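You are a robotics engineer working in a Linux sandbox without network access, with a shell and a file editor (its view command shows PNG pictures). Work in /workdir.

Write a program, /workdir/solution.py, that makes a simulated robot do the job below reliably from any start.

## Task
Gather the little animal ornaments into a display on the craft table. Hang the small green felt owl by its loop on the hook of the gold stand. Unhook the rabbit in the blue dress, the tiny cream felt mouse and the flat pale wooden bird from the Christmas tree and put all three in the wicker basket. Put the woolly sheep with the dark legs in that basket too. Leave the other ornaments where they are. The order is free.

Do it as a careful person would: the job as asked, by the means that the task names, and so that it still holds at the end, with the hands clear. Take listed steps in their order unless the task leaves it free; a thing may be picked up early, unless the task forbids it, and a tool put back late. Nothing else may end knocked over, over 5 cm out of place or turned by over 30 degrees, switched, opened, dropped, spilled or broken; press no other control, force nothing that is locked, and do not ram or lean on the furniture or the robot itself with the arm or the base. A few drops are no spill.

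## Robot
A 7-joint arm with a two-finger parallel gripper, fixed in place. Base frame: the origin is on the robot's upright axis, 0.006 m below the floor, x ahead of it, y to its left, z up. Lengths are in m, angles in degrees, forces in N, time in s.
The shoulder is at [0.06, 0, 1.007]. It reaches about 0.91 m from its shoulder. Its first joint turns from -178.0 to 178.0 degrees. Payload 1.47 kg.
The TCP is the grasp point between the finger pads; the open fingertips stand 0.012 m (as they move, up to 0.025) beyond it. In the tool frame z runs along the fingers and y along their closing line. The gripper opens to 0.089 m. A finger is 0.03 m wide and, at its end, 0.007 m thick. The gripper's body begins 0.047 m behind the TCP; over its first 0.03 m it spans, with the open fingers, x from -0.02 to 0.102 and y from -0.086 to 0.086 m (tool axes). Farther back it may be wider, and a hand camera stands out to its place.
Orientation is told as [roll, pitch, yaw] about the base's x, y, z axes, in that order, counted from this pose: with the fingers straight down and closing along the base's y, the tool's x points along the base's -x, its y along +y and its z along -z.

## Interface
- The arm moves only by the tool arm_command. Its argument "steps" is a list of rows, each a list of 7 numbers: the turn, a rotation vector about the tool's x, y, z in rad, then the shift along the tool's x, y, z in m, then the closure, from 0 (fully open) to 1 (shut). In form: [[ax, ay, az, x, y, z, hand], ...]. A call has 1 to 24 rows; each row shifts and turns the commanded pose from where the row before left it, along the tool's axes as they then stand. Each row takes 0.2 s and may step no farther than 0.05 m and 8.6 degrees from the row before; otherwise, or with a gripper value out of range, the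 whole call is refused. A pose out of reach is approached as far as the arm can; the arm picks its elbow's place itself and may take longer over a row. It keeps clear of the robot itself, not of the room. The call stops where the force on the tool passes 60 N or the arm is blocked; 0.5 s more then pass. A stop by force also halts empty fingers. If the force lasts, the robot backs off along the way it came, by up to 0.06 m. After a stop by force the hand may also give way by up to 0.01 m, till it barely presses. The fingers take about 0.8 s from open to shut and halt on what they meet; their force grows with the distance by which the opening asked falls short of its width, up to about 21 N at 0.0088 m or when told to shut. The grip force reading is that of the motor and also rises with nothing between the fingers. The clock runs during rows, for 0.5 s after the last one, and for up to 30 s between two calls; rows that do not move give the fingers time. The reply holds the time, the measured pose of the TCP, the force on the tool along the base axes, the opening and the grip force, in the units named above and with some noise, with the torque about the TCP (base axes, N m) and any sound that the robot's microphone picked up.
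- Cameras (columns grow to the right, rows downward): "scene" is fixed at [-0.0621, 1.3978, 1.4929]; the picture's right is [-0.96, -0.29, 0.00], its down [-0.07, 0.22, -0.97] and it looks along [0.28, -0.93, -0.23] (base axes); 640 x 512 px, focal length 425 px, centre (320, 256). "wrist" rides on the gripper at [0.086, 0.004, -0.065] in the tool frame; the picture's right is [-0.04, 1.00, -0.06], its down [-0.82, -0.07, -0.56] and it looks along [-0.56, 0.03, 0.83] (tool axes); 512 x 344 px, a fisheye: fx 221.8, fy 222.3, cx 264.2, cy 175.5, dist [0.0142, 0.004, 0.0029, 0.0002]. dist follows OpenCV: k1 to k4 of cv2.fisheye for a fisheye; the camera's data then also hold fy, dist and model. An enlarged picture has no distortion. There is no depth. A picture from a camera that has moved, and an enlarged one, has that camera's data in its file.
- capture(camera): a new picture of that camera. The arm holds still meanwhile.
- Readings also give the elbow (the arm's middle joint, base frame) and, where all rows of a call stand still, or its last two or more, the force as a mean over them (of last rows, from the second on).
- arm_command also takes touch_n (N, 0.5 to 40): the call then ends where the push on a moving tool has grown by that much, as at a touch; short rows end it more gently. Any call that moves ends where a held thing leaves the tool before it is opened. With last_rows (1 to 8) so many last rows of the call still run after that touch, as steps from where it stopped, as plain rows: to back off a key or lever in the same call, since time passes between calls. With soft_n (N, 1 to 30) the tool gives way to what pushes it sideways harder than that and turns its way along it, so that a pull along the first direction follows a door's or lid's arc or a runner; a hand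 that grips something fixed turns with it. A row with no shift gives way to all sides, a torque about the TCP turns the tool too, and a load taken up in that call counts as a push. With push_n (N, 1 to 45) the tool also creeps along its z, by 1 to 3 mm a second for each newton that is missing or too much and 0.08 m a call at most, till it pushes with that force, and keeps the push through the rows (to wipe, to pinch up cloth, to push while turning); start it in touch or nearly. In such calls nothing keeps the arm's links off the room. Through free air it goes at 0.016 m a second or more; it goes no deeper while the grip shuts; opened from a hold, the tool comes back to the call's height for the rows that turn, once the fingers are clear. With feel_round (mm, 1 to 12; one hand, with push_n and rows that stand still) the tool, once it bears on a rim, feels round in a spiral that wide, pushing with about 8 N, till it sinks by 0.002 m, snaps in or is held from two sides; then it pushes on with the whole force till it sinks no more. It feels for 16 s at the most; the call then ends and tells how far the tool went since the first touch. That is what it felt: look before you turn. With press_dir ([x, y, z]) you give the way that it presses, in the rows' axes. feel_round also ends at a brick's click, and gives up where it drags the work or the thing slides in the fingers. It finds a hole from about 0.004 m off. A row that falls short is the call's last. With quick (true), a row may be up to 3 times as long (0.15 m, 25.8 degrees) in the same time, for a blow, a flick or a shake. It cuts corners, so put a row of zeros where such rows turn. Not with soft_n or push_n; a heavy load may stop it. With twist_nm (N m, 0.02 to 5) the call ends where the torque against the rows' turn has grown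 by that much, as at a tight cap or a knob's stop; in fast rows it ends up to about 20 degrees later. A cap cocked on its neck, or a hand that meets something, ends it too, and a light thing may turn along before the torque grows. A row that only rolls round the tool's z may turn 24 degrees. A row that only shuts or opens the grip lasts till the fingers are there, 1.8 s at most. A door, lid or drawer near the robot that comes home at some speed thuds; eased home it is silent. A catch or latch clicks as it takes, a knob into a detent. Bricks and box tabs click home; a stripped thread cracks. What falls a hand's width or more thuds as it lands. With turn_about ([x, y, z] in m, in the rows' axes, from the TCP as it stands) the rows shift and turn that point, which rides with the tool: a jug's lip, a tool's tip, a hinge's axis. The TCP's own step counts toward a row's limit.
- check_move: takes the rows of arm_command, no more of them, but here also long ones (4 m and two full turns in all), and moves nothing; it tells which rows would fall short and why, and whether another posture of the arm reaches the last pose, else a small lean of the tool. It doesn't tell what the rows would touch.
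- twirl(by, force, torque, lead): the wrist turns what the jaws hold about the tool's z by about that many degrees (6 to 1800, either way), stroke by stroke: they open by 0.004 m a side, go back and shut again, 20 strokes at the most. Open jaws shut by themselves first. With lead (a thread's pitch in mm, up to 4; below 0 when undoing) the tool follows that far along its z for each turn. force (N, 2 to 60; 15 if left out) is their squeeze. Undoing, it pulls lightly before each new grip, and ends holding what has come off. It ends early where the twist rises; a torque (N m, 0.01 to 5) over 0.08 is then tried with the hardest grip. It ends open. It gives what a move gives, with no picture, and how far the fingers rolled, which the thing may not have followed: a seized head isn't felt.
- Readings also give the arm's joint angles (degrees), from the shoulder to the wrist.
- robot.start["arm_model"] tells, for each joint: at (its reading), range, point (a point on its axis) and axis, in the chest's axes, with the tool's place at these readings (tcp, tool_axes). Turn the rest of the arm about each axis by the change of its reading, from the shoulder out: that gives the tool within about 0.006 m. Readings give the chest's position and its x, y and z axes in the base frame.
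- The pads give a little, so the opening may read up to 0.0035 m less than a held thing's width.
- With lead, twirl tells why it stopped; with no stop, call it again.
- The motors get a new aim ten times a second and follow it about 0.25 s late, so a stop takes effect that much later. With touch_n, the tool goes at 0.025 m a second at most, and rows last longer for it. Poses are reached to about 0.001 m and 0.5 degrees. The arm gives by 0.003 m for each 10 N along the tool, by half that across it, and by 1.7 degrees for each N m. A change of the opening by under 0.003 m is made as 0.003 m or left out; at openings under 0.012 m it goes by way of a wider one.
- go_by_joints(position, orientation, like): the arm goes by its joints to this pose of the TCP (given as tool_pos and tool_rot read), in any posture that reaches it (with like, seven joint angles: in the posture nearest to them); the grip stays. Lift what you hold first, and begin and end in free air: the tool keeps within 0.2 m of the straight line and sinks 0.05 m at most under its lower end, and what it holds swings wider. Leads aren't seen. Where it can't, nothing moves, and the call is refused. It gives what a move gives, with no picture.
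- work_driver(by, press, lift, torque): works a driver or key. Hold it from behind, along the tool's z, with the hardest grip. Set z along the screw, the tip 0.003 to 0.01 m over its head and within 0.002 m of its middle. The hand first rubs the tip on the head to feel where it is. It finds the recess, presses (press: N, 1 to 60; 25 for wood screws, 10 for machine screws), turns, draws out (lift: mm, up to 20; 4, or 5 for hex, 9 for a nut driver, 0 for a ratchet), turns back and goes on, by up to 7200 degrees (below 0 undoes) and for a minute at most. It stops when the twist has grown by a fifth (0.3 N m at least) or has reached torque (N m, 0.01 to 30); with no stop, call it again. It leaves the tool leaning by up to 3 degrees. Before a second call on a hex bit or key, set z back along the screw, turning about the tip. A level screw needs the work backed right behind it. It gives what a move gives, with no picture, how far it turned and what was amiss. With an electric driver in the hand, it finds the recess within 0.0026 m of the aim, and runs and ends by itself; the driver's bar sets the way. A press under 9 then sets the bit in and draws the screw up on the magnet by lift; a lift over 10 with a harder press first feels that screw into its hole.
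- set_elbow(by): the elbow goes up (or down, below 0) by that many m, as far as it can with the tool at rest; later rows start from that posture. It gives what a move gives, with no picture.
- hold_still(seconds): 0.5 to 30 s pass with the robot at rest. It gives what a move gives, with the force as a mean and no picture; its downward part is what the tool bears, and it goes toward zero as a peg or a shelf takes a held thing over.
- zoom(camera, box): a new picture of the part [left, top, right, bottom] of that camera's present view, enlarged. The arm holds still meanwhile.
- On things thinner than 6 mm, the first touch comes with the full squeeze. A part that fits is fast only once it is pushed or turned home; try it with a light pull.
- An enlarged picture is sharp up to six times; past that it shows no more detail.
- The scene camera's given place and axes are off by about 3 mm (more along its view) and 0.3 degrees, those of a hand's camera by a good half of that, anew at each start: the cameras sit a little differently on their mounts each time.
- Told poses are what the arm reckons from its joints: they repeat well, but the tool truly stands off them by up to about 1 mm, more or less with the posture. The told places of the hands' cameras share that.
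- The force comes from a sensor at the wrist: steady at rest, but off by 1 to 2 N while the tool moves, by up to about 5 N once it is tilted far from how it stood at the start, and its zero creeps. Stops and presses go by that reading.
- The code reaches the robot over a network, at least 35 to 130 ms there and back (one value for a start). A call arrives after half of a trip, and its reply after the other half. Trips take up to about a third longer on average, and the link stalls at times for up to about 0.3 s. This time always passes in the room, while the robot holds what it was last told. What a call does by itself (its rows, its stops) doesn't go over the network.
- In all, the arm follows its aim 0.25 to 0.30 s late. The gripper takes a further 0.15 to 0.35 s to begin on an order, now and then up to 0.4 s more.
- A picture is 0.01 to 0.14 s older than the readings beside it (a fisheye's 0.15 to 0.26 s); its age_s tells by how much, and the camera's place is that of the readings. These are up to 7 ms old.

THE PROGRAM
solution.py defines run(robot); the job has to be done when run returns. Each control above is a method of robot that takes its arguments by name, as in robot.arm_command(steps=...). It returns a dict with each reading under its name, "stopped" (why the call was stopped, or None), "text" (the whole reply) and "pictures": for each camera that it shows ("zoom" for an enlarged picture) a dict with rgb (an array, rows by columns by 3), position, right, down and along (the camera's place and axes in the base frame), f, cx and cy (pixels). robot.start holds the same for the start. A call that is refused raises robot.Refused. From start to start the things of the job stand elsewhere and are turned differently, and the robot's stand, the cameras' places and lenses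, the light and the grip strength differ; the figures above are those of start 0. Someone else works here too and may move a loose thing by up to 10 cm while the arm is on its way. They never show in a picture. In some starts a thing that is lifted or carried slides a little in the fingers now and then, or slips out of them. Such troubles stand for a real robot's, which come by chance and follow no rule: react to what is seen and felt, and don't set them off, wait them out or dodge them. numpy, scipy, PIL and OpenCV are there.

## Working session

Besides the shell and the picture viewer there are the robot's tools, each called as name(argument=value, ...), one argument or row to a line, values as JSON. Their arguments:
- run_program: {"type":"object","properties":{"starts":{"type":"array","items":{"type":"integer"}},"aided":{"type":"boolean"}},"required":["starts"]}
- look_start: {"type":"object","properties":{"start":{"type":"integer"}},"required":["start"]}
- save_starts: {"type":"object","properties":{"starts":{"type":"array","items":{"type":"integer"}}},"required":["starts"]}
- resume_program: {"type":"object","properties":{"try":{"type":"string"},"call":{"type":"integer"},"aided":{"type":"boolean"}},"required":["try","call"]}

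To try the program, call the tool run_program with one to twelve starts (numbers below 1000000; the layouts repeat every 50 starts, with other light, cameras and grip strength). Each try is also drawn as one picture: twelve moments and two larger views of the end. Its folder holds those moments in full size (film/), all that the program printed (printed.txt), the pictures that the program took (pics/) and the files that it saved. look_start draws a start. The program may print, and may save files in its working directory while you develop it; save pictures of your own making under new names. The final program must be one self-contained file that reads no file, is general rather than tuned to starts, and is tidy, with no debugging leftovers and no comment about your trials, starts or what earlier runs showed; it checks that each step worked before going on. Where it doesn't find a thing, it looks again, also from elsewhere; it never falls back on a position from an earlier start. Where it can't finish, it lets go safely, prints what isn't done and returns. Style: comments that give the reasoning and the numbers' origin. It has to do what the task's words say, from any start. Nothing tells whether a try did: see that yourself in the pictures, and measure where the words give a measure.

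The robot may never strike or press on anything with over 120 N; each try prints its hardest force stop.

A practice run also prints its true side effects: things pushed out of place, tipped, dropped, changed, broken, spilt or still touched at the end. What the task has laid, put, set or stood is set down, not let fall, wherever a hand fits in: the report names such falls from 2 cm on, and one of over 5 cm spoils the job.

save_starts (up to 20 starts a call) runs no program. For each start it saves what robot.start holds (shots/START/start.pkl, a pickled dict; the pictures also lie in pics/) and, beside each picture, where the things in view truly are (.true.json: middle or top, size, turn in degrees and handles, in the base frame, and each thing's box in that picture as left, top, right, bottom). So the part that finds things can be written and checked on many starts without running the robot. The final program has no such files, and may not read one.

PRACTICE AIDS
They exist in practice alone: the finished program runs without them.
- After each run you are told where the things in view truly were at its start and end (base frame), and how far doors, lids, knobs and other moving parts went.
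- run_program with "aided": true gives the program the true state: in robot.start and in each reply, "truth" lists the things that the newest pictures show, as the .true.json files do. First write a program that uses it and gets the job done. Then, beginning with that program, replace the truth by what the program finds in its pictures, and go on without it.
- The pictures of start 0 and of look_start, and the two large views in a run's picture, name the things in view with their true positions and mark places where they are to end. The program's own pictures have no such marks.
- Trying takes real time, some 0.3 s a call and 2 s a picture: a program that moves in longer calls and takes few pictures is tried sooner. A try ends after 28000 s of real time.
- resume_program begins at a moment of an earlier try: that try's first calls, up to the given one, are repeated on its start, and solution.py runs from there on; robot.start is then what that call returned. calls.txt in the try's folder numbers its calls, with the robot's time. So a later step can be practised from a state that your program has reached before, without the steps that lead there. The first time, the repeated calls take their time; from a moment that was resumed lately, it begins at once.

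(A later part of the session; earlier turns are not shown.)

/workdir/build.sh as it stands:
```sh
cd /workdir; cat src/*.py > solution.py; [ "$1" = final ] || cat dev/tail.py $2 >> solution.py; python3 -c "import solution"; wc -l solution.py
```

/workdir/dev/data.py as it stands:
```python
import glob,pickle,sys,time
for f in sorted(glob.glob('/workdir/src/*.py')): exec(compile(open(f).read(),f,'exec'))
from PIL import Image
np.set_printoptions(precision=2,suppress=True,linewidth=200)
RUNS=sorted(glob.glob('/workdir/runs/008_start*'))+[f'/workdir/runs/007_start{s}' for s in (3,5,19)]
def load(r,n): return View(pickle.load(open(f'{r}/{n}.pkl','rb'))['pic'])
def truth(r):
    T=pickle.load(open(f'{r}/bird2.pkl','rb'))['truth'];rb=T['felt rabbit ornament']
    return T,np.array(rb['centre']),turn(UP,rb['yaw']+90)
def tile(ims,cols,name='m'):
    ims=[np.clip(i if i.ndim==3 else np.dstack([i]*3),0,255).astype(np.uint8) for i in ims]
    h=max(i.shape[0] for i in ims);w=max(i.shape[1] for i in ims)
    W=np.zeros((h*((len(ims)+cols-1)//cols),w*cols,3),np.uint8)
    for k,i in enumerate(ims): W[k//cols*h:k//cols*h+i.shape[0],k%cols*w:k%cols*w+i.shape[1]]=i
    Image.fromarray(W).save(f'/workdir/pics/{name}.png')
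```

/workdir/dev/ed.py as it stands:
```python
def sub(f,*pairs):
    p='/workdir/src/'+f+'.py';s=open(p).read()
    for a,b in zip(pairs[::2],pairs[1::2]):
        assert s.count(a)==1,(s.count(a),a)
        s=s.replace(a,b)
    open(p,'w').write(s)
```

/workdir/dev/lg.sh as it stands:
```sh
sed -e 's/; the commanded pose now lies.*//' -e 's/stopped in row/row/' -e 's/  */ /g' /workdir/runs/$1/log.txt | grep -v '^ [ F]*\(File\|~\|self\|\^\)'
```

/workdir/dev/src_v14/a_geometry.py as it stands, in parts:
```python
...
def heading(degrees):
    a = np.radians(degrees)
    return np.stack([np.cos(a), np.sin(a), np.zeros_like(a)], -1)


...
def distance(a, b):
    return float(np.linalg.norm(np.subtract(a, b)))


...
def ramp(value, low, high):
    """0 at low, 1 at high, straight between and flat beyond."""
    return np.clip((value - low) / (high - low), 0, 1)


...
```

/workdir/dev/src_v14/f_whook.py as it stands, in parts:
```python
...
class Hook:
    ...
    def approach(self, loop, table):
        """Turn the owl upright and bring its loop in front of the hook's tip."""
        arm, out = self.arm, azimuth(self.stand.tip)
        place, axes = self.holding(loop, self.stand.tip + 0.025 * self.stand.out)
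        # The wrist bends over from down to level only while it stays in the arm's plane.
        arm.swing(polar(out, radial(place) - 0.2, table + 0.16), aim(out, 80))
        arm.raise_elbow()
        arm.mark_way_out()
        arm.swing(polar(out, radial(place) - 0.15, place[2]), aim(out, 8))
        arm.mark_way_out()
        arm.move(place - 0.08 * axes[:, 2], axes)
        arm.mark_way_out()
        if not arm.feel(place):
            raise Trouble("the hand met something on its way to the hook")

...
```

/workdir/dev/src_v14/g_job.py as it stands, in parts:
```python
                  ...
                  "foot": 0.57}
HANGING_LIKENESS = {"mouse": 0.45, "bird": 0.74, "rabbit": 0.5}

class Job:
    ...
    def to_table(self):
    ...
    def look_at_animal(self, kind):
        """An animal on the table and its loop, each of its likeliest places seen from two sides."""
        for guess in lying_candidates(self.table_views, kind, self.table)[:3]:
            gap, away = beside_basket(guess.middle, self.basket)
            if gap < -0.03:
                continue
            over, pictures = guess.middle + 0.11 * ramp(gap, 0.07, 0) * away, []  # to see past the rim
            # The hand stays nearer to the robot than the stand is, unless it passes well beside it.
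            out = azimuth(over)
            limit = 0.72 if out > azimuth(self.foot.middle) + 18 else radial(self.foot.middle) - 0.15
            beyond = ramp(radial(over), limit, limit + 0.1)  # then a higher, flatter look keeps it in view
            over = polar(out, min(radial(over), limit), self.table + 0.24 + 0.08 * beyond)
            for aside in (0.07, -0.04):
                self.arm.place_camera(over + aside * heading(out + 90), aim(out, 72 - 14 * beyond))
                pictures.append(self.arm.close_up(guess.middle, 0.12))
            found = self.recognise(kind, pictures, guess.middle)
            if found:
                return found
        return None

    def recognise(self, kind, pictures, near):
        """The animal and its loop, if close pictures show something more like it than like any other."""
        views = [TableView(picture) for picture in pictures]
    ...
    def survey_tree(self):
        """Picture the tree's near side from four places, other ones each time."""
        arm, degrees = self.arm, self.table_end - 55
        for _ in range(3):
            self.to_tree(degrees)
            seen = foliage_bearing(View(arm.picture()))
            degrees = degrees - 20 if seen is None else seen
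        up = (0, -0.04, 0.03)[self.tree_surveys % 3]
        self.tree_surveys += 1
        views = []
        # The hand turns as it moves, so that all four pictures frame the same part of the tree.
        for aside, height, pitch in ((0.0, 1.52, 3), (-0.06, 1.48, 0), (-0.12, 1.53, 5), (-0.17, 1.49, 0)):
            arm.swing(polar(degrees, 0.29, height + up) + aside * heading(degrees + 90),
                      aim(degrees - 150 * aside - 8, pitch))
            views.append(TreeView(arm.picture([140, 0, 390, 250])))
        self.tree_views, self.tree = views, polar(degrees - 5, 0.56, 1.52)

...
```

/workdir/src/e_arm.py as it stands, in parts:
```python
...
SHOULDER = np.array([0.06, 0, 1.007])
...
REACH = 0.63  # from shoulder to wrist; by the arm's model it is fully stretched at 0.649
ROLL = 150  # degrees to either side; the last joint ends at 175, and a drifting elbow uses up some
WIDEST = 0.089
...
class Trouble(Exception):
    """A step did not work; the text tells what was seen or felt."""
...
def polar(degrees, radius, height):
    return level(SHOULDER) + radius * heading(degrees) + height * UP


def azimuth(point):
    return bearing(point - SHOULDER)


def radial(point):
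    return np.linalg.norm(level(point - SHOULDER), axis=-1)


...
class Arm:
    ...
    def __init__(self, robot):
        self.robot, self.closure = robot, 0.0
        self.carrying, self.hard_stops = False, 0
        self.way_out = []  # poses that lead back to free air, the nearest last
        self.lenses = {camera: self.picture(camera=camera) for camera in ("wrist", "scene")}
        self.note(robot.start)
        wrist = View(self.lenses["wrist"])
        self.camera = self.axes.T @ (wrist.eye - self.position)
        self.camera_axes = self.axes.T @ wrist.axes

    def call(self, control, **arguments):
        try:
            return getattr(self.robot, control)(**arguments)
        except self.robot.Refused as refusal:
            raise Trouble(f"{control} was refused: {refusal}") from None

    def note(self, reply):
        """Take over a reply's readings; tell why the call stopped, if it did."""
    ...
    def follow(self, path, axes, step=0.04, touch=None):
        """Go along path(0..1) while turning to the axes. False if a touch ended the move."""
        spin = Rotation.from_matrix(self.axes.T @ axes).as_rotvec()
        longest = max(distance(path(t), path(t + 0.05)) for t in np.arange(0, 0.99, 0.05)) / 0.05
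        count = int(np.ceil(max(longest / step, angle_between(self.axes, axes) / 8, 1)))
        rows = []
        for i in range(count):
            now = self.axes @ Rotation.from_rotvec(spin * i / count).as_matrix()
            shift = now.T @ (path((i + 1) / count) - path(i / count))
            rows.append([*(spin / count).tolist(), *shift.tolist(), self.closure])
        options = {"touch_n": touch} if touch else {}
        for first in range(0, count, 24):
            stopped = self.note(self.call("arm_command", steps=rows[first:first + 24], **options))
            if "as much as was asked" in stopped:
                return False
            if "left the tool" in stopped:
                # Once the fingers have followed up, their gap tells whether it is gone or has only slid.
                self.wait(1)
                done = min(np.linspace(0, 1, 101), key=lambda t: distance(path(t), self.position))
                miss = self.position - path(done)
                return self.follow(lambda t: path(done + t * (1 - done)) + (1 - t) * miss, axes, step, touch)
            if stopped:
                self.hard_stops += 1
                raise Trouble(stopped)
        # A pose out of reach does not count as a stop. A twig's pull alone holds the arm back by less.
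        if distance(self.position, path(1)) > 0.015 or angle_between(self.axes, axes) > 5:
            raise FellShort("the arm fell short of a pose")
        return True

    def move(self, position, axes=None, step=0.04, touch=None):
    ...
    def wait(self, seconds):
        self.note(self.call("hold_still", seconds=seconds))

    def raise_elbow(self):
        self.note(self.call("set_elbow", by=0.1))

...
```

```bash
cd /workdir; grep -l "near the robot's body" runs/*/log.txt runs/*/printed.txt | head -30; echo; for r in runs/11[01]_start* runs/10[5-9]_start*; do [ -f $r/log.txt ] && echo $r $(sh dev/lg.sh ${r#runs/} | grep -E 'look_at_hanging|unhook|draw' | sed -E 's/.*\] \[ *(-?[0-9]+) +(-?[0-9]+) .*\] \[.*/\1/' | sort -n | head -1) $(sh dev/lg.sh ${r#runs/} | grep -E 'face_tree' | sed -E 's/.*\] \[ *(-?[0-9]+) +(-?[0-9]+) .*\] \[.*/\1/' | sort -n | head -1); done | head -60; grep -h "would meet the robot" runs/*/log.txt | awk '{print $2}' | sed 's/:.*//' | sort | uniq -c
```

```text
runs/115_start47/log.txt
runs/006_start0/printed.txt
runs/114_start47/printed.txt
runs/115_start47/printed.txt

runs/110_start501 7
runs/111_start465 -45 -19
runs/111_start515 -50 -19
runs/111_start517 -25 -20
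runs/111_start518 -20 -19
runs/111_start519 -22 -14
runs/111_start520 -21 -8
runs/111_start521 -20 -8
runs/111_start525 -23 -13
runs/111_start551 -20 -16
runs/111_start553 -24 -20
runs/111_start560 -19 -8
runs/111_start562 -30 -19
runs/105_start465 -103
runs/106_start465 -2
runs/107_start465 -104
runs/108_start465 8
runs/109_start465 -81
      1 approach
     84 face_tree
      1 lay_in_basket
      5 look_at_animal
      1 look_at_basket
      4 to_table
```

```bash
cd /workdir; for r in runs/0[6-9]*_start* runs/1*_start*; do [ -f $r/log.txt ] && grep -H 'FIT Hanging  *kind=bird' $r/log.txt; done | sed -E 's/runs\/([^/]*)\/log.txt:.*knot=\[([^]]*)\].*body=([-0-9.]+) loop=([-0-9.]+)/\3 \4 \1 \2/' | sort -n | awk '$1<0.86' | column -c 200
```

```text
bash: column: command not found
```

```bash
cd /workdir; for r in runs/0[4-9]*_start* runs/1*_start*; do [ -f $r/log.txt ] && grep -H 'FIT Hanging  *kind=bird' $r/log.txt; done | sed -E 's/runs\/([^/]*)\/log.txt:.*knot=\[([^]]*)\].*body=([-0-9.]+) loop=([-0-9.]+)/\3 \4 \1/' | sort -n > /tmp/b.txt; wc -l /tmp/b.txt; awk '$1<0.86' /tmp/b.txt | paste - - - -
```

```text
68 /tmp/b.txt
0.56 0.81 115_start47	0.57 0.78 115_start47	0.75 0.91 115_start47	0.78 0.89 115_start97
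0.83 0.85 086_start462	0.84 0.73 086_start471	0.85 0.81 094_start477	0.85 0.89 045_start428
0.85 0.91 045_start414			
```

```bash
cd /workdir; grep -H 'Hanging  *kind=bird' runs/0[0-3]*_start*/log.txt runs/0[0-3]*_start*/printed.txt 2>/dev/null | sed -E 's/runs\/([^/]*)\/[a-z]*.txt:.*knot=\[([^]]*)\].*body=([-0-9.]+) loop=([-0-9.]+)/\3 \4 \1/' | sort -n | awk '$1<0.86' | paste - - - -; ls runs | wc -l; ls runs | head -3; cat dev/t_false.py
```

```text
0.54 0.78 037_start253	0.6 0.63 011_start21	0.62 0.81 011_start53	0.63 0.64 010_start50
0.64 0.55 010_start14	0.69 0.8 037_start253	0.78 0.11 011_start14	0.79 0.45 011_start14
0.8 0.39 010_start14	0.8 0.53 011_start53	0.82 0.44 011_start21	0.83 0.54 010_start50
0.84 0.74 025_start106			
362
003_start0
004_start0
005_start1
from t_sieve import *
ims=[]
for name,pics,table,P in cases(('021_start58','021_start55','025_start117','025_start118','031_start102')):
    if name[-1] not in '23': continue
    V=[TableView(p) for p in pics]
    for f in lying_candidates(V,'owl',table)[:3]:
        g=np.linspace(-.08,.08,160); Q=(grid(g,g,[0])+f.middle).reshape(160,160,3)
        im=V[3].sample(V[3].rgb,Q).copy();cv2.putText(im,f'{name[-5:]} {f.likeness:.2f} h{1000*(f.middle[2]-table):.0f}',(2,12),0,0.42,(255,255,0),1);ims.append(im)
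tile(ims,9)
```

```bash
cd /workdir/dev; ls ../runs/115_start47/*look_at_hanging* ../runs/115_start97/*look_at_hanging* ../runs/037_start253/*look_at_hanging*; grep -n -B4 'Hanging  *kind=bird' ../runs/115_start47/log.txt ../runs/037_start253/log.txt | cut -c1-200
```

```text
../runs/115_start47/151_look_at_hanging_w.pkl
../runs/115_start47/153_look_at_hanging_w.pkl
../runs/115_start47/155_look_at_hanging_w.pkl
../runs/115_start47/241_look_at_hanging_w.pkl
../runs/115_start47/243_look_at_hanging_w.pkl
../runs/115_start47/245_look_at_hanging_w.pkl
../runs/115_start47/262_look_at_hanging_w.pkl
../runs/115_start47/264_look_at_hanging_w.pkl
../runs/115_start47/266_look_at_hanging_w.pkl
../runs/115_start47/340_look_at_hanging_w.pkl
../runs/115_start47/342_look_at_hanging_w.pkl
../runs/115_start47/344_look_at_hanging_w.pkl
../runs/115_start47/404_look_at_hanging_w.pkl
../runs/115_start47/406_look_at_hanging_w.pkl
../runs/115_start47/408_look_at_hanging_w.pkl
../runs/115_start97/066_look_at_hanging_w.pkl
../runs/115_start97/068_look_at_hanging_w.pkl
../runs/115_start97/070_look_at_hanging_w.pkl
../runs/115_start97/137_look_at_hanging_w.pkl
../runs/115_start97/139_look_at_hanging_w.pkl
../runs/115_start97/141_look_at_hanging_w.pkl
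../runs/115_start97/192_look_at_hanging_w.pkl
../runs/115_start97/194_look_at_hanging_w.pkl
../runs/115_start97/196_look_at_hanging_w.pkl
../runs/115_start47/log.txt-251-239 face_tree:1233 t401 [ 0.139 -0.3    1.51 ] [-17 -61 -12 114 -72  55  44] [-0.3 -0.5  0.6] 0.0884 0.1 stops so far: 1
../runs/115_start47/log.txt-252-240 look_at_hanging:1537 t408 [ 0.208 -0.445  1.504] [-12 -39 -30 102 -82  41  55] [-0.2 -0.2  0.6] 0.0884 0.0 stops so far: 1
../runs/115_start47/log.txt-253-242 look_at_hanging:1537 t412 [ 0.149 -0.462  1.564] [  0 -42 -38  88 -69  40  32] [0.3 0.  0.5] 0.0884 0.0 stops so far: 1
../runs/115_start47/log.txt-254-244 look_at_hanging:1537 t416 [ 0.09  -0.477  1.503] [  3 -59 -41  99 -67  37  20] [-0.3 -0.4  0.6] 0.0884 0.2 stops so far: 1
../runs/115_start47/log.txt:255:   FIT Hanging  kind=bird knot=[ 0.213 -0.57   1.586] plate_yaw=96.17 loop_yaw=120.88 body=0.56 loop=0.81
--
../runs/115_start47/log.txt-265-260 face_tree:1233 t440 [ 0.138 -0.299  1.511] [-15 -62 -12 114 -73  57  44] [-0.4 -0.2  0.6] 0.0884 0.1 stops so far: 1
../runs/115_start47/log.txt-266-261 look_at_hanging:1537 t446 [ 0.205 -0.436  1.501] [-10 -41 -29 103 -85  44  56] [-0.1 -0.3  0.4] 0.0884 0.1 stops so far: 1
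../runs/115_start47/log.txt-267-263 look_at_hanging:1537 t450 [ 0.145 -0.453  1.56 ] [  1 -45 -36  90 -72  43  33] [ 0.2 -0.2  0.3] 0.0884 0.0 stops so far: 1
../runs/115_start47/log.txt-268-265 look_at_hanging:1537 t454 [ 0.087 -0.469  1.5  ] [  3 -62 -39 100 -70  40  21] [-0.1 -0.2  0.4] 0.0884 0.0 stops so far: 1
../runs/115_start47/log.txt:269:   FIT Hanging  kind=bird knot=[ 0.212 -0.569  1.586] plate_yaw=97.94 loop_yaw=124.62 body=0.57 loop=0.78
--
../runs/115_start47/log.txt-360-338 look_at_hanging:1537 t575 [ 0.103 -0.382  1.34 ] [ -20  -72  -24  141 -102   57   69] [-0.2  0.1  0.9] 0.0884 0.2 stops so far: 1
../runs/115_start47/log.txt-361-339 look_at_hanging:1537 t577 [ 0.11  -0.397  1.305] [ -21  -71  -28  145 -108   56   75] [-0.1 -0.2  1. ] 0.0884 0.1 stops so far: 1
../runs/115_start47/log.txt-362-341 look_at_hanging:1537 t581 [ 0.048 -0.401  1.365] [-18 -78 -32 135 -98  47  52] [-0.4 -0.2  0.5] 0.0884 0.0 stops so far: 1
../runs/115_start47/log.txt-363-343 look_at_hanging:1537 t585 [-0.012 -0.405  1.305] [-20 -96 -43 140 -93  40  32] [ 0.1 -0.2  0.7] 0.0884 0.0 stops so far: 1
../runs/115_start47/log.txt:364:   FIT Hanging  kind=bird knot=[ 0.091 -0.515  1.388] plate_yaw=163.0 loop_yaw=127.74 body=0.75 loop=0.91
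--
../runs/037_start253/log.txt-116-112 face_tree:1105 t181 [ 0.18  -0.284  1.511] [-19 -60 -12 115 -64  47  41] [0.1 0.4 0.1] 0.0888 0.2
../runs/037_start253/log.txt-117-113 find_hanging:1358 t183 [ 0.242 -0.352  1.302] [ -20  -63  -23  145 -104   39   81] [0.5 0.2 0.1] 0.0888 0.1
../runs/037_start253/log.txt-118-115 find_hanging:1358 t184 [ 0.186 -0.375  1.364] [-15 -69 -32 136 -89  30  54] [ 0.   0.3 -0.4] 0.0888 0.0
../runs/037_start253/log.txt-119-117 find_hanging:1358 t186 [ 0.132 -0.399  1.302] [-13 -84 -47 142 -84  24  31] [0.1 0.5 0.1] 0.0888 0.1
../runs/037_start253/log.txt:120:   FIT Hanging  kind=bird knot=[ 0.264 -0.477  1.386] plate_yaw=348.38 loop_yaw=134.32 body=0.69 loop=0.8
../runs/037_start253/log.txt-121-119 face_tree:1105 t189 [ 0.225 -0.263  1.511] [-11 -59 -12 114 -62  47  40] [0.2 0.4 0.1] 0.0888 0.0
../runs/037_start253/log.txt-122-120 find_hanging:1358 t191 [ 0.341 -0.388  1.492] [-11 -33 -25 103 -73  30  56] [0.3 0.4 0.1] 0.0888 0.1
../runs/037_start253/log.txt-123-122 find_hanging:1358 t193 [ 0.292 -0.423  1.552] [  6 -36 -39  91 -56  30  28] [0.4 0.3 0.3] 0.0888 0.0
../runs/037_start253/log.txt-124-124 find_hanging:1358 t195 [ 0.24  -0.453  1.492] [ 12 -53 -44 101 -55  27  15] [0.  0.3 0.1] 0.0888 0.0
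../runs/037_start253/log.txt:125:   FIT Hanging  kind=bird knot=[ 0.393 -0.517  1.584] plate_yaw=310.85 loop_yaw=125.43 body=0.54 loop=0.78
--
../runs/037_start253/log.txt-135-140 face_tree:1105 t219 [ 0.18  -0.286  1.509] [-18 -60 -12 115 -65  48  41] [0.1 0.1 0.1] 0.0888 0.0
../runs/037_start253/log.txt-136-141 find_hanging:1358 t220 [ 0.248 -0.362  1.295] [ -21  -60  -24  144 -106   37   85] [0.1 0.1 0. ] 0.0888 0.1
../runs/037_start253/log.txt-137-143 find_hanging:1358 t223 [ 0.194 -0.388  1.355] [-17 -65 -34 135 -91  26  56] [0.1 0.1 0.1] 0.0888 0.1
../runs/037_start253/log.txt-138-145 find_hanging:1358 t225 [ 0.137 -0.409  1.296] [-15 -79 -49 141 -85  17  33] [0.1 0.3 0. ] 0.0888 0.0
../runs/037_start253/log.txt:139:   FIT Hanging  kind=bird knot=[ 0.264 -0.476  1.386] plate_yaw=170.2 loop_yaw=135.61 body=0.94 loop=0.91ls: cannot access '../runs/037_start253/*look_at_hanging*': No such file or directory
```

```bash
cd /workdir/dev; python3 pk.py 3 330 '115_start47/34[024]_look_at_hanging*' '115_start47/24[135]_look_at_hanging*' '115_start97/1[34]?_look_at_hanging*'; cat pk.py; ls -t t_hang*; cat t_hang4.py
```

```text
from data import *
# usage: pk.py cols size globs...
ims=[];n=int(sys.argv[2])
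for g in sys.argv[3:]:
    for f in sorted(glob.glob('/workdir/runs/'+g+'*.pkl')):
        im=np.array(pickle.load(open(f,'rb'))['pic']['rgb'])
        k=n/max(im.shape[:2]);im=cv2.resize(im,None,fx=k,fy=k,interpolation=cv2.INTER_AREA)
        cv2.putText(im,f.split('_start')[1][:-4],(2,12),0,0.42,(255,255,0),1);ims.append(im)
tile(ims,int(sys.argv[1]))
t_hang4.py
t_hang3.py
t_hang2.py
t_hang.py
from t_hang import *
first={}
for r,kind,knot,body,fs in sets('02[5-9]*'):
    if kind=='bird': first.setdefault(r,(knot,fs,body))
ims=[]
for i,(r,(knot,cf,body)) in enumerate(first.items()):
    if i%2!=int(sys.argv[1]): continue
    fs=[f for f in sorted(glob.glob(r+'/*survey_tree_w.pkl'))][3:7]
    V=[TreeView(pickle.load(open(f,'rb'))['pic']) for f in fs]
    C=[TreeView(pickle.load(open(f,'rb'))['pic']) for f in cf]
    mid=polar(azimuth(V[0].eye)-5,0.56,1.52)
    rival=hanging_candidates(V,'bird',mid)[1]
    for v in V+C: v.solid['bird']=v.solid['bird']*ramp(blur(v.stands_out(2),1),0.05,0.3)
    out=[(round(f.body,2),round(f.loop,2),*map(int,np.round((f.knot-knot)*100))) for f in hanging_candidates(V,'bird',mid)[:2]]
    print(r[-12:],*out,body,round(Hanging(C,'bird',knot,0.004).body,2),flush=True)
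    if len(ims)<6:
        im=V[1].rgb.copy();cv2.circle(im,tuple(int(x) for x in V[1].project(rival.knot)),4,(255,0,0),-1);ims+=[im,V[1].solid['mouse']*255,V[1].solid['bird']*255]
if sys.argv[1]=='0': tile(ims,3)
```

View /workdir/pics/m.png

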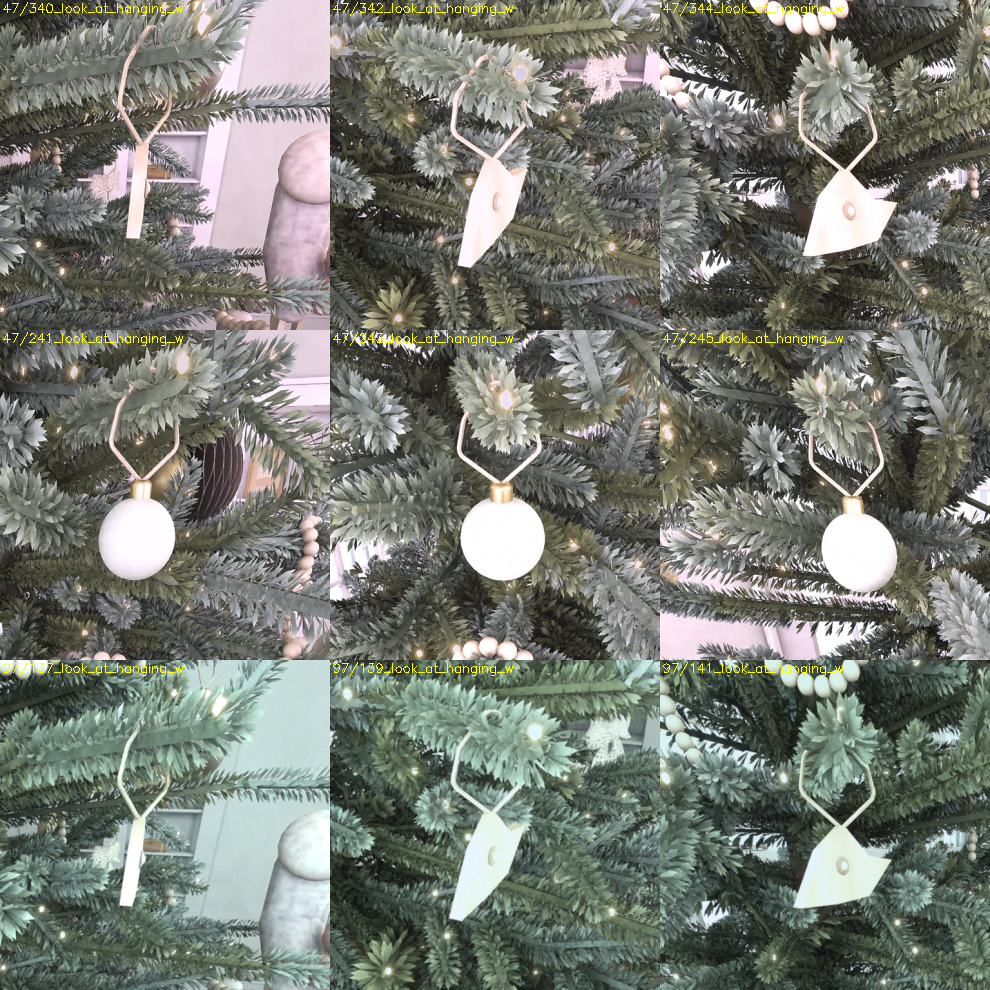

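```bash
cd /workdir/dev; grep -n 'raise_elbow' ../src/*.py; python3 - <<'EOF'
from ed import *
sub('g_job',
'HANGING_LIKENESS = {"mouse": 0.45, "bird": 0.74, "rabbit": 0.5}',
'HANGING_LIKENESS = {"mouse": 0.45, "bird": 0.69, "rabbit": 0.5}',
'''            limit = 0.72 if out > azimuth(self.foot.middle) + 18 else radial(self.foot.middle) - 0.15
            beyond = ramp(radial(over), limit, limit + 0.1)  # then a higher, flatter look keeps it in view
            over = polar(out, min(radial(over), limit), self.table + 0.24 + 0.08 * beyond)
''',
'''            passes = (self.foot.middle - SHOULDER) @ heading(out - 90) > 0.22
            limit = 0.72 if passes else radial(self.foot.middle) - 0.15
            beyond = ramp(radial(over), limit, limit + 0.1)  # then a higher, flatter look keeps it in view
            over = polar(out, np.clip(radial(over), FOLDED, limit), self.table + 0.24 + 0.08 * beyond)
''',
'''            if found:
                return found
        return None

    def recognise''',
'''            if found:
                return found
            self.to_table()  # the stand may be in the direct way to the next place
        return None

    def recognise''',
'''        up = (0, -0.04, 0.03)[self.tree_surveys % 3]
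''',
'''        degrees, up = ((degrees, 0), (degrees - 10, -0.04), (degrees + 6, 0.03))[self.tree_surveys % 3]
''')
sub('e_arm',
'''ROLL = 150 ''', '''FOLDED = 0.33  # the camera's least distance out from the shoulder over the table; the elbow is shut at 0.25
ROLL = 150 ''',
'''                self.wait(1)
                done = min(np.linspace(0, 1, 101), key=lambda t: distance(path(t), self.position))
                miss = self.position - path(done)
                return self.follow(lambda t: path(done + t * (1 - done)) + (1 - t) * miss, axes, step, touch)
            if stopped:
                self.hard_stops += 1
                raise Trouble(stopped)
''',
'''                self.wait(1)
            elif "near the robot's body" in stopped and self.dodges < 8:
                self.dodges += 1
                self.raise_elbow(-0.02)  # it has drifted toward the robot's mast, and swings clear as it sinks
            elif stopped:
                self.hard_stops += 1
                raise Trouble(stopped)
            if stopped:
                done = min(np.linspace(0, 1, 101), key=lambda t: distance(path(t), self.position))
                miss = self.position - path(done)
                return self.follow(lambda t: path(done + t * (1 - done)) + (1 - t) * miss, axes, step, touch)
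''',
'''        self.carrying, self.hard_stops = False, 0
''',
'''        self.carrying, self.hard_stops, self.dodges = False, 0, 0
''',
'''    def raise_elbow(self):
        self.note(self.call("set_elbow", by=0.1))''',
'''    def raise_elbow(self, by):
        self.note(self.call("set_elbow", by=by))''')
sub('f_whook','raise_elbow()','raise_elbow(0.1)')
EOF
cd ..; cat src/f_whook.py; sh build.sh dev dev/x13.py
```

```text
../src/e_arm.py:185:    def raise_elbow(self):
../src/f_whook.py:60:        arm.raise_elbow()


# ----------------------------------------------------------------------------
# Hanging the owl
# ----------------------------------------------------------------------------

PLAY = 0.01  # how far the rod can get from the loop's middle before it meets the cord


class Hook:
    """The work at the stand's hook, watched by both cameras. Held loops are told in the tool's frame."""

    def __init__(self, arm, stand):
        self.arm, self.stand = arm, stand
        # The way of the loop's middle, over the upturned tip to the level part.
        self.course = np.array([stand.tip + 0.02 * stand.out, stand.tip + 4 * MM * stand.out,
                                stand.bend + 2 * MM * UP, stand.bend - 0.012 * stand.out])
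        # The hand's camera sees the loop edge on. The fixed one sees its face, but sits less true
        # on its mount, so it is aligned on the stand first.
        self.backdrop = TableView(self.scene_picture())
        offset, self.clarity = stand.offset_in(self.backdrop)
        self.offset = stand.refined(self.backdrop, offset)

    def scene_picture(self):
        return self.arm.close_up(self.stand.tip, 0.08, "scene")

    def views(self, middle):
        """Pictures of a place near the hook; the fixed camera's only if the tree does not hide the stand."""
        wrist = LoopView(self.arm.close_up(middle, 0.045))
        if self.clarity < 0.5:
            return [wrist]
        scene = LoopView(self.scene_picture(), self.backdrop)
        scene.eye -= self.offset
        return [wrist, scene]

    def measured(self, loop):
        """The held loop as it sits now: the felt may have slid or turned between the pads."""
        arm = self.arm
        guess = loop.centred().moved(arm.position, arm.axes)
        fit = fit_loop(self.views(guess.knot + guess.axes @ LOOP_MIDDLE), guess.knot, guess.axes, (3, 15, 15),
                       tilts=np.arange(-36, 37, 12))
        # Against something of its own colour the cord hardly shows, and chance lines score up to 0.45.
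        return fit.relative(arm.position, arm.axes) if fit.seen.mean() > 0.5 else loop.centred()

    def holding(self, loop, point):
        """The tool pose that squares the loop to the hook, with its middle at a point."""
        # With the fingers any more level, the wrist would hang as low as the basket's rim.
        out, rows = azimuth(self.stand.tip), grid(np.arange(-35, 36), np.arange(8, 25))
        R = aim(out + rows[:, 0], rows[:, 1])
        square = np.abs(R @ loop.axes[:, 0] @ self.stand.out) + R @ loop.axes[:, 2] @ UP
        R = R[np.argmax(square + 0.3 * R[:, :, 2] @ heading(out))]
        return point - R @ (loop.knot + loop.axes @ LOOP_MIDDLE), R

    def approach(self, loop, table):
        """Turn the owl upright and bring its loop in front of the hook's tip."""
        arm, out = self.arm, azimuth(self.stand.tip)
        place, axes = self.holding(loop, self.stand.tip + 0.025 * self.stand.out)
        # The wrist bends over from down to level only while it stays in the arm's plane.
        arm.swing(polar(out, radial(place) - 0.2, table + 0.16), aim(out, 80))
        arm.raise_elbow(0.1)
        arm.mark_way_out()
        arm.swing(polar(out, radial(place) - 0.15, place[2]), aim(out, 8))
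        arm.mark_way_out()
        arm.move(place - 0.08 * axes[:, 2], axes)
        arm.mark_way_out()
        if not arm.feel(place):
            raise Trouble("the hand met something on its way to the hook")

    def creep(self, position, axes=None):
        """Go so slowly that half the usual touch stands out from the noise: the stand weighs only 3.5 N."""
        return self.arm.move(position, axes, step=MM, touch=TOUCH / 2)

    def lead_over(self, loop):
        """Lead the loop over the tip and along the rod; give it as it sits between the pads."""
        arm, stand = self.arm, self.stand
        shift, clarity = stand.offset_in(TableView(arm.close_up(stand.bend, 0.045)))
        if clarity < 0.4 or np.linalg.norm(shift) > PLAY:
            raise Trouble("the hook is no longer where it was seen")
        loop, lowered = self.measured(loop), 0
        for point in self.course:
            if not self.creep(*self.holding(loop, point - lowered * UP)):
                # The owl's head or the cord has got under the rod, and would lift the stand.
                lowered += PLAY / 2
                arm.move(arm.position - PLAY / 2 * UP)
        return loop

    def thread(self, loop):
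        """Bring the loop onto the hook, and lower it until its top bears on the rod."""
        arm, stand = self.arm, self.stand
        for _ in range(4):
            loop = self.lead_over(loop)
            view = TableView(arm.close_up(stand.bend, 0.045))
            in_front = cord_on_rod(view, stand) is not None
            # Its top is about 13 mm over the rod. Unless the cord shows in front, a first touch may be a mere rub.
            touched = not self.creep(arm.position - 0.013 * arm.axes @ loop.axes[:, 2])
            if (touched and in_front) or not self.creep(arm.position - 0.02 * UP):
                return
            # The next course runs on the side where the rod has passed. The way back leads under the
            # rod: a loop that rubs along it wedges, and swings the stand round.
            self.course += (-PLAY if in_front else PLAY) * unit(view.eye - stand.bend)
            arm.move(arm.position + 0.05 * stand.out, step=0.01)
            arm.move(*self.holding(loop, self.course[0]), step=0.01)
        raise Trouble("the loop did not go over the hook")

    def sliding(self):
        """How far behind the bend the hanging loop has got, if it slides along the rod; None if it stays."""
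        places = []
        for seconds in 0.5, 1.5, 6:
            self.arm.wait(seconds)
            view = TableView(self.arm.close_up(self.stand.bend - 0.03 * self.stand.out, 0.06))
            places.append(cord_on_rod(view, self.stand))
            if places[-1] is None:
                raise Trouble("it was not seen on the hook after letting go")
            if places[-1] - places[0] > 2 * MM:  # twice what a loop at rest seems to move
                return places[-1]
        return None

    def steady(self, place, wrist, short):
        """Stop a sliding owl with the back of the shut fingers, lead it to the bend, and ease away from it.

        The TCP stays so far short of the owl's middle.
        """
        arm, stand = self.arm, self.stand

        def pose(behind, back=short):
            # Level with the owl's middle. The hand turns at the wrist, so the forearm gets no nearer to the tree.
            point = stand.bend - behind * stand.out - 0.05 * UP
            yaw = bearing(point - wrist)
            return point - back * heading(yaw), turn(UP, yaw - bearing(arm.axes[:, 2])) @ arm.axes

        touching = 0.03  # from the middle of the fingers to that of the owl
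        # It slides on for some 15 mm until the hand is there; the post stands 0.11 m behind the bend.
        ahead = min(place + touching + 0.018, 0.08)
        arm.closure = 1.0
        arm.mark_way_out()
        arm.move(*pose(ahead, 0.05))
        if arm.feel(*pose(ahead)) and arm.move(*pose(touching + 5 * MM), step=2 * MM, touch=TOUCH):
            arm.wait(3)
            # The loop only catches if the fingers leave no faster than it slides, 1 to 3 mm a second.
            arm.move(arm.position - 0.015 * stand.out, step=0.25 * MM)
        arm.move(arm.position - 0.05 * arm.axes[:, 2], step=0.01)
        arm.closure = 0.0
        arm.back_out(keep=2)

    def release(self):
        """Let go, and see that the owl hangs. False if it does not come to rest."""
        arm = self.arm
        del arm.way_out[2:]  # the empty hand leaves straight back, not along the rod
        arm.move(arm.position + 2 * MM * UP)
        arm.let_go(0.055)
        wrist = arm.position - HAND * arm.axes[:, 2]
        arm.move(arm.position - 0.1 * arm.axes[:, 2], step=0.012)
        # The rod falls a little toward the post. Whether a sliding loop catches on it again is largely
        # chance, so there are many tries, each with the owl touched at another place than in the last.
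        for short in np.tile([0.013, 0.009, 0.017], 13):
            place = self.sliding()
            if place is None:
                return True
            self.steady(place, wrist, short)
        print("The owl: it hangs, but was not seen to stop sliding along the rod.")
        return False
1761 solution.py
```

run_program(
  starts=[47,97,147,197,247,297],
)

```text
start 47: the program ran to its end; ended at 526 s after 293 calls; force stops 0; side effects: none; picture: runs/117_start47/film.png
truly, at the start (base frame, m): felt owl ornament middle [0.41, -0.061, 0.772], turned -4.0 degrees; display stand hook top [0.606, -0.03, 1.061], turned 178.0 degrees; wicker basket middle [0.338, 0.292, 0.806], turned 93.0 degrees; felt rabbit ornament middle [0.082, -0.601, 1.589], turned -95.0 degrees; felt mouse ornament middle [0.127, -0.532, 1.517], turned -94.0 degrees; felt sheep ornament middle [0.288, -0.081, 0.771], turned -2.0 degrees
truly, at the end (base frame, m): felt owl ornament middle [0.607, -0.017, 1.022], turned 111.0 degrees; display stand hook top [0.606, -0.03, 1.061], turned 178.0 degrees; wooden bird ornament middle [0.323, 0.337, 0.775], turned 11.0 degrees; wicker basket middle [0.338, 0.292, 0.806], turned 93.0 degrees; felt rabbit ornament middle [0.339, 0.27, 0.807], turned 30.0 degrees; felt sheep ornament middle [0.379, 0.304, 0.779], turned 114.0 degrees
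truly, parts that move: right table drawer slides from 0 (shut) to 320 (open) mm: 0 at the start, 0 to 0 on the way, 0 at the end; green fold-out ornament cover turns from 0 (shut) to 355 (open) degrees: -0 at the start, -0 to -0 on the way, -0 at the end; brown fold-out ornament cover turns from 0 (shut) to 355 (open) degrees: 354.8 at the start, 354.8 to 354.8 on the way, 354.8 at the end
The sheep: it slipped from the fingers.
All five animals are in their places.
steadied 1 22

start 97: the program ran to its end; ended at 1065 s after 657 calls; force stops 0; side effects: owl on the floor; picture: runs/117_start97/film.png
truly, at the start (base frame, m): felt owl ornament middle [0.409, -0.061, 0.772], turned -3.0 degrees; display stand hook top [0.606, -0.03, 1.061], turned 178.0 degrees; wooden bird ornament middle [0.091, -0.516, 1.39], turned -95.0 degrees; wicker basket middle [0.338, 0.292, 0.806], turned 93.0 degrees; felt rabbit ornament middle [0.082, -0.601, 1.589], turned -95.0 degrees; felt mouse ornament middle [0.127, -0.532, 1.517], turned -94.0 degrees; felt sheep ornament middle [0.289, -0.08, 0.771], turned -1.0 degrees
truly, at the end (base frame, m): display stand hook top [0.606, -0.03, 1.061], turned 178.0 degrees; wooden bird ornament middle [0.296, 0.352, 0.775], turned -29.0 degrees; wicker basket middle [0.338, 0.293, 0.806], turned 93.0 degrees; felt rabbit ornament middle [0.337, 0.275, 0.796], turned 29.0 degrees; felt sheep ornament middle [0.373, 0.289, 0.779], turned 79.0 degrees
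truly, parts that move: green fold-out ornament cover turns from 0 (shut) to 355 (open) degrees: -0 at the start, -0 to -0 on the way, -0 at the end; brown fold-out ornament cover turns from 0 (shut) to 355 (open) degrees: 354.8 at the start, 354.8 to 354.8 on the way, 354.8 at the end
The owl: it slipped from the fingers.
The owl: it slipped from the fingers.
The owl: the owl was not seen on the table.
The owl: the owl was not seen on the table.
The owl: the owl was not seen on the table.
The owl: the owl was not seen on the table.
The owl: the owl was not seen on the table.
Not done: the owl.
steadied 0

start 147: the program ran to its end; ended at 574 s after 297 calls; force stops 0; side effects: none; picture: runs/117_start147/film.png
truly, at the start (base frame, m): felt owl ornament middle [0.409, -0.061, 0.772], turned -2.0 degrees; display stand hook top [0.606, -0.03, 1.061], turned 178.0 degrees; wooden bird ornament middle [0.091, -0.516, 1.39], turned -95.0 degrees; wicker basket middle [0.338, 0.292, 0.806], turned 93.0 degrees; felt rabbit ornament middle [0.082, -0.601, 1.589], turned -95.0 degrees; felt mouse ornament middle [0.127, -0.532, 1.517], turned -94.0 degrees; felt sheep ornament middle [0.287, -0.079, 0.771], turned 1.0 degrees
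truly, at the end (base frame, m): felt owl ornament middle [0.606, -0.022, 1.022], turned 116.0 degrees; display stand hook top [0.606, -0.03, 1.061], turned 178.0 degrees; wooden bird ornament middle [0.35, 0.21, 0.798], turned 126.0 degrees; wicker basket middle [0.338, 0.292, 0.806], turned 93.0 degrees; felt rabbit ornament middle [0.347, 0.318, 0.79], turned -159.0 degrees; felt mouse ornament middle [0.301, 0.314, 0.778], turned 86.0 degrees; felt sheep ornament middle [0.377, 0.277, 0.779], turned 100.0 degrees
truly, parts that move: green fold-out ornament cover turns from 0 (shut) to 355 (open) degrees: -0 at the start, -0 to -0 on the way, -0 at the end; brown fold-out ornament cover turns from 0 (shut) to 355 (open) degrees: 354.8 at the start, 354.8 to 354.8 on the way, 354.8 at the end
All five animals are in their places.
steadied 0

start 197: the program ran to its end; ended at 903 s after 508 calls; force stops 0; side effects: none; picture: runs/117_start197/film.png
truly, at the start (base frame, m): felt owl ornament middle [0.41, -0.061, 0.772], turned -4.0 degrees; display stand hook top [0.606, -0.03, 1.061], turned 178.0 degrees; wooden bird ornament middle [0.091, -0.516, 1.39], turned -95.0 degrees; wicker basket middle [0.338, 0.292, 0.806], turned 93.0 degrees; felt rabbit ornament middle [0.082, -0.601, 1.589], turned -95.0 degrees; felt mouse ornament middle [0.127, -0.532, 1.517], turned -94.0 degrees; felt sheep ornament middle [0.287, -0.08, 0.771], turned -2.0 degrees
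truly, at the end (base frame, m): felt owl ornament middle [0.607, -0.024, 1.022], turned 118.0 degrees; display stand hook top [0.606, -0.03, 1.061], turned 178.0 degrees; wooden bird ornament middle [0.344, 0.209, 0.798], turned 128.0 degrees; wicker basket middle [0.339, 0.293, 0.806], turned 93.0 degrees; felt rabbit ornament middle [0.345, 0.31, 0.802], turned -147.0 degrees; felt mouse ornament middle [0.302, 0.259, 0.779], turned 79.0 degrees; felt sheep ornament middle [0.377, 0.3, 0.779], turned 97.0 degrees
truly, parts that move: green fold-out ornament cover turns from 0 (shut) to 355 (open) degrees: -0 at the start, -0 to -0 on the way, -0 at the end; brown fold-out ornament cover turns from 0 (shut) to 355 (open) degrees: 354.8 at the start, 354.8 to 354.8 on the way, 354.8 at the end
The bird: the bird was not seen on the table.
The bird: the bird was not seen on the table.
All five animals are in their places.
steadied 0

start 247: the program ran to its end; ended at 538 s after 287 calls; force stops 0; side effects: none; picture: runs/117_start247/film.png
truly, at the start (base frame, m): felt owl ornament middle [0.41, -0.061, 0.772], turned -4.0 degrees; display stand hook top [0.606, -0.03, 1.061], turned 178.0 degrees; wicker basket middle [0.338, 0.292, 0.806], turned 93.0 degrees; felt rabbit ornament middle [0.082, -0.601, 1.589], turned -95.0 degrees; felt mouse ornament middle [0.127, -0.532, 1.517], turned -94.0 degrees; felt sheep ornament middle [0.288, -0.081, 0.771], turned -2.0 degrees
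truly, at the end (base frame, m): felt owl ornament middle [0.607, -0.022, 1.022], turned 117.0 degrees; display stand hook top [0.606, -0.03, 1.061], turned 178.0 degrees; wooden bird ornament middle [0.373, 0.378, 0.774], turned -88.0 degrees; wicker basket middle [0.341, 0.294, 0.806], turned 93.0 degrees; felt rabbit ornament middle [0.339, 0.275, 0.796], turned 31.0 degrees; felt mouse ornament middle [0.302, 0.263, 0.779], turned 82.0 degrees; felt sheep ornament middle [0.38, 0.289, 0.779], turned 88.0 degrees
truly, parts that move: right table drawer slides from 0 (shut) to 320 (open) mm: 0 at the start, 0 to 0 on the way, 0 at the end; green fold-out ornament cover turns from 0 (shut) to 355 (open) degrees: -0 at the start, -0 to -0 on the way, -0 at the end; brown fold-out ornament cover turns from 0 (shut) to 355 (open) degrees: 354.8 at the start, 354.8 to 354.8 on the way, 354.8 at the end
All five animals are in their places.
steadied 0

start 297: the program ran to its end; ended at 569 s after 296 calls; force stops 0; side effects: none; picture: runs/117_start297/film.png
truly, at the start (base frame, m): felt owl ornament middle [0.409, -0.062, 0.772], turned -2.0 degrees; display stand hook top [0.606, -0.03, 1.061], turned 178.0 degrees; wooden bird ornament middle [0.091, -0.516, 1.39], turned -95.0 degrees; wicker basket middle [0.338, 0.292, 0.806], turned 93.0 degrees; felt rabbit ornament middle [0.082, -0.601, 1.589], turned -95.0 degrees; felt mouse ornament middle [0.127, -0.532, 1.517], turned -94.0 degrees; felt sheep ornament middle [0.287, -0.08, 0.771], turned -2.0 degrees
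truly, at the end (base frame, m): felt owl ornament middle [0.606, -0.026, 1.022], turned 112.0 degrees; display stand hook top [0.606, -0.03, 1.061], turned 178.0 degrees; wooden bird ornament middle [0.331, 0.374, 0.798], turned -68.0 degrees; wicker basket middle [0.338, 0.293, 0.806], turned 93.0 degrees; felt rabbit ornament middle [0.334, 0.264, 0.795], turned 34.0 degrees; felt mouse ornament middle [0.312, 0.263, 0.779], turned -117.0 degrees; felt sheep ornament middle [0.374, 0.282, 0.779], turned 87.0 degrees
truly, parts that move: green fold-out ornament cover turns from 0 (shut) to 355 (open) degrees: -0 at the start, -0 to -0 on the way, -0 at the end; brown fold-out ornament cover turns from 0 (shut) to 355 (open) degrees: 354.8 at the start, 354.8 to 354.8 on the way, 354.8 at the end
All five animals are in their places.
steadied 0
```

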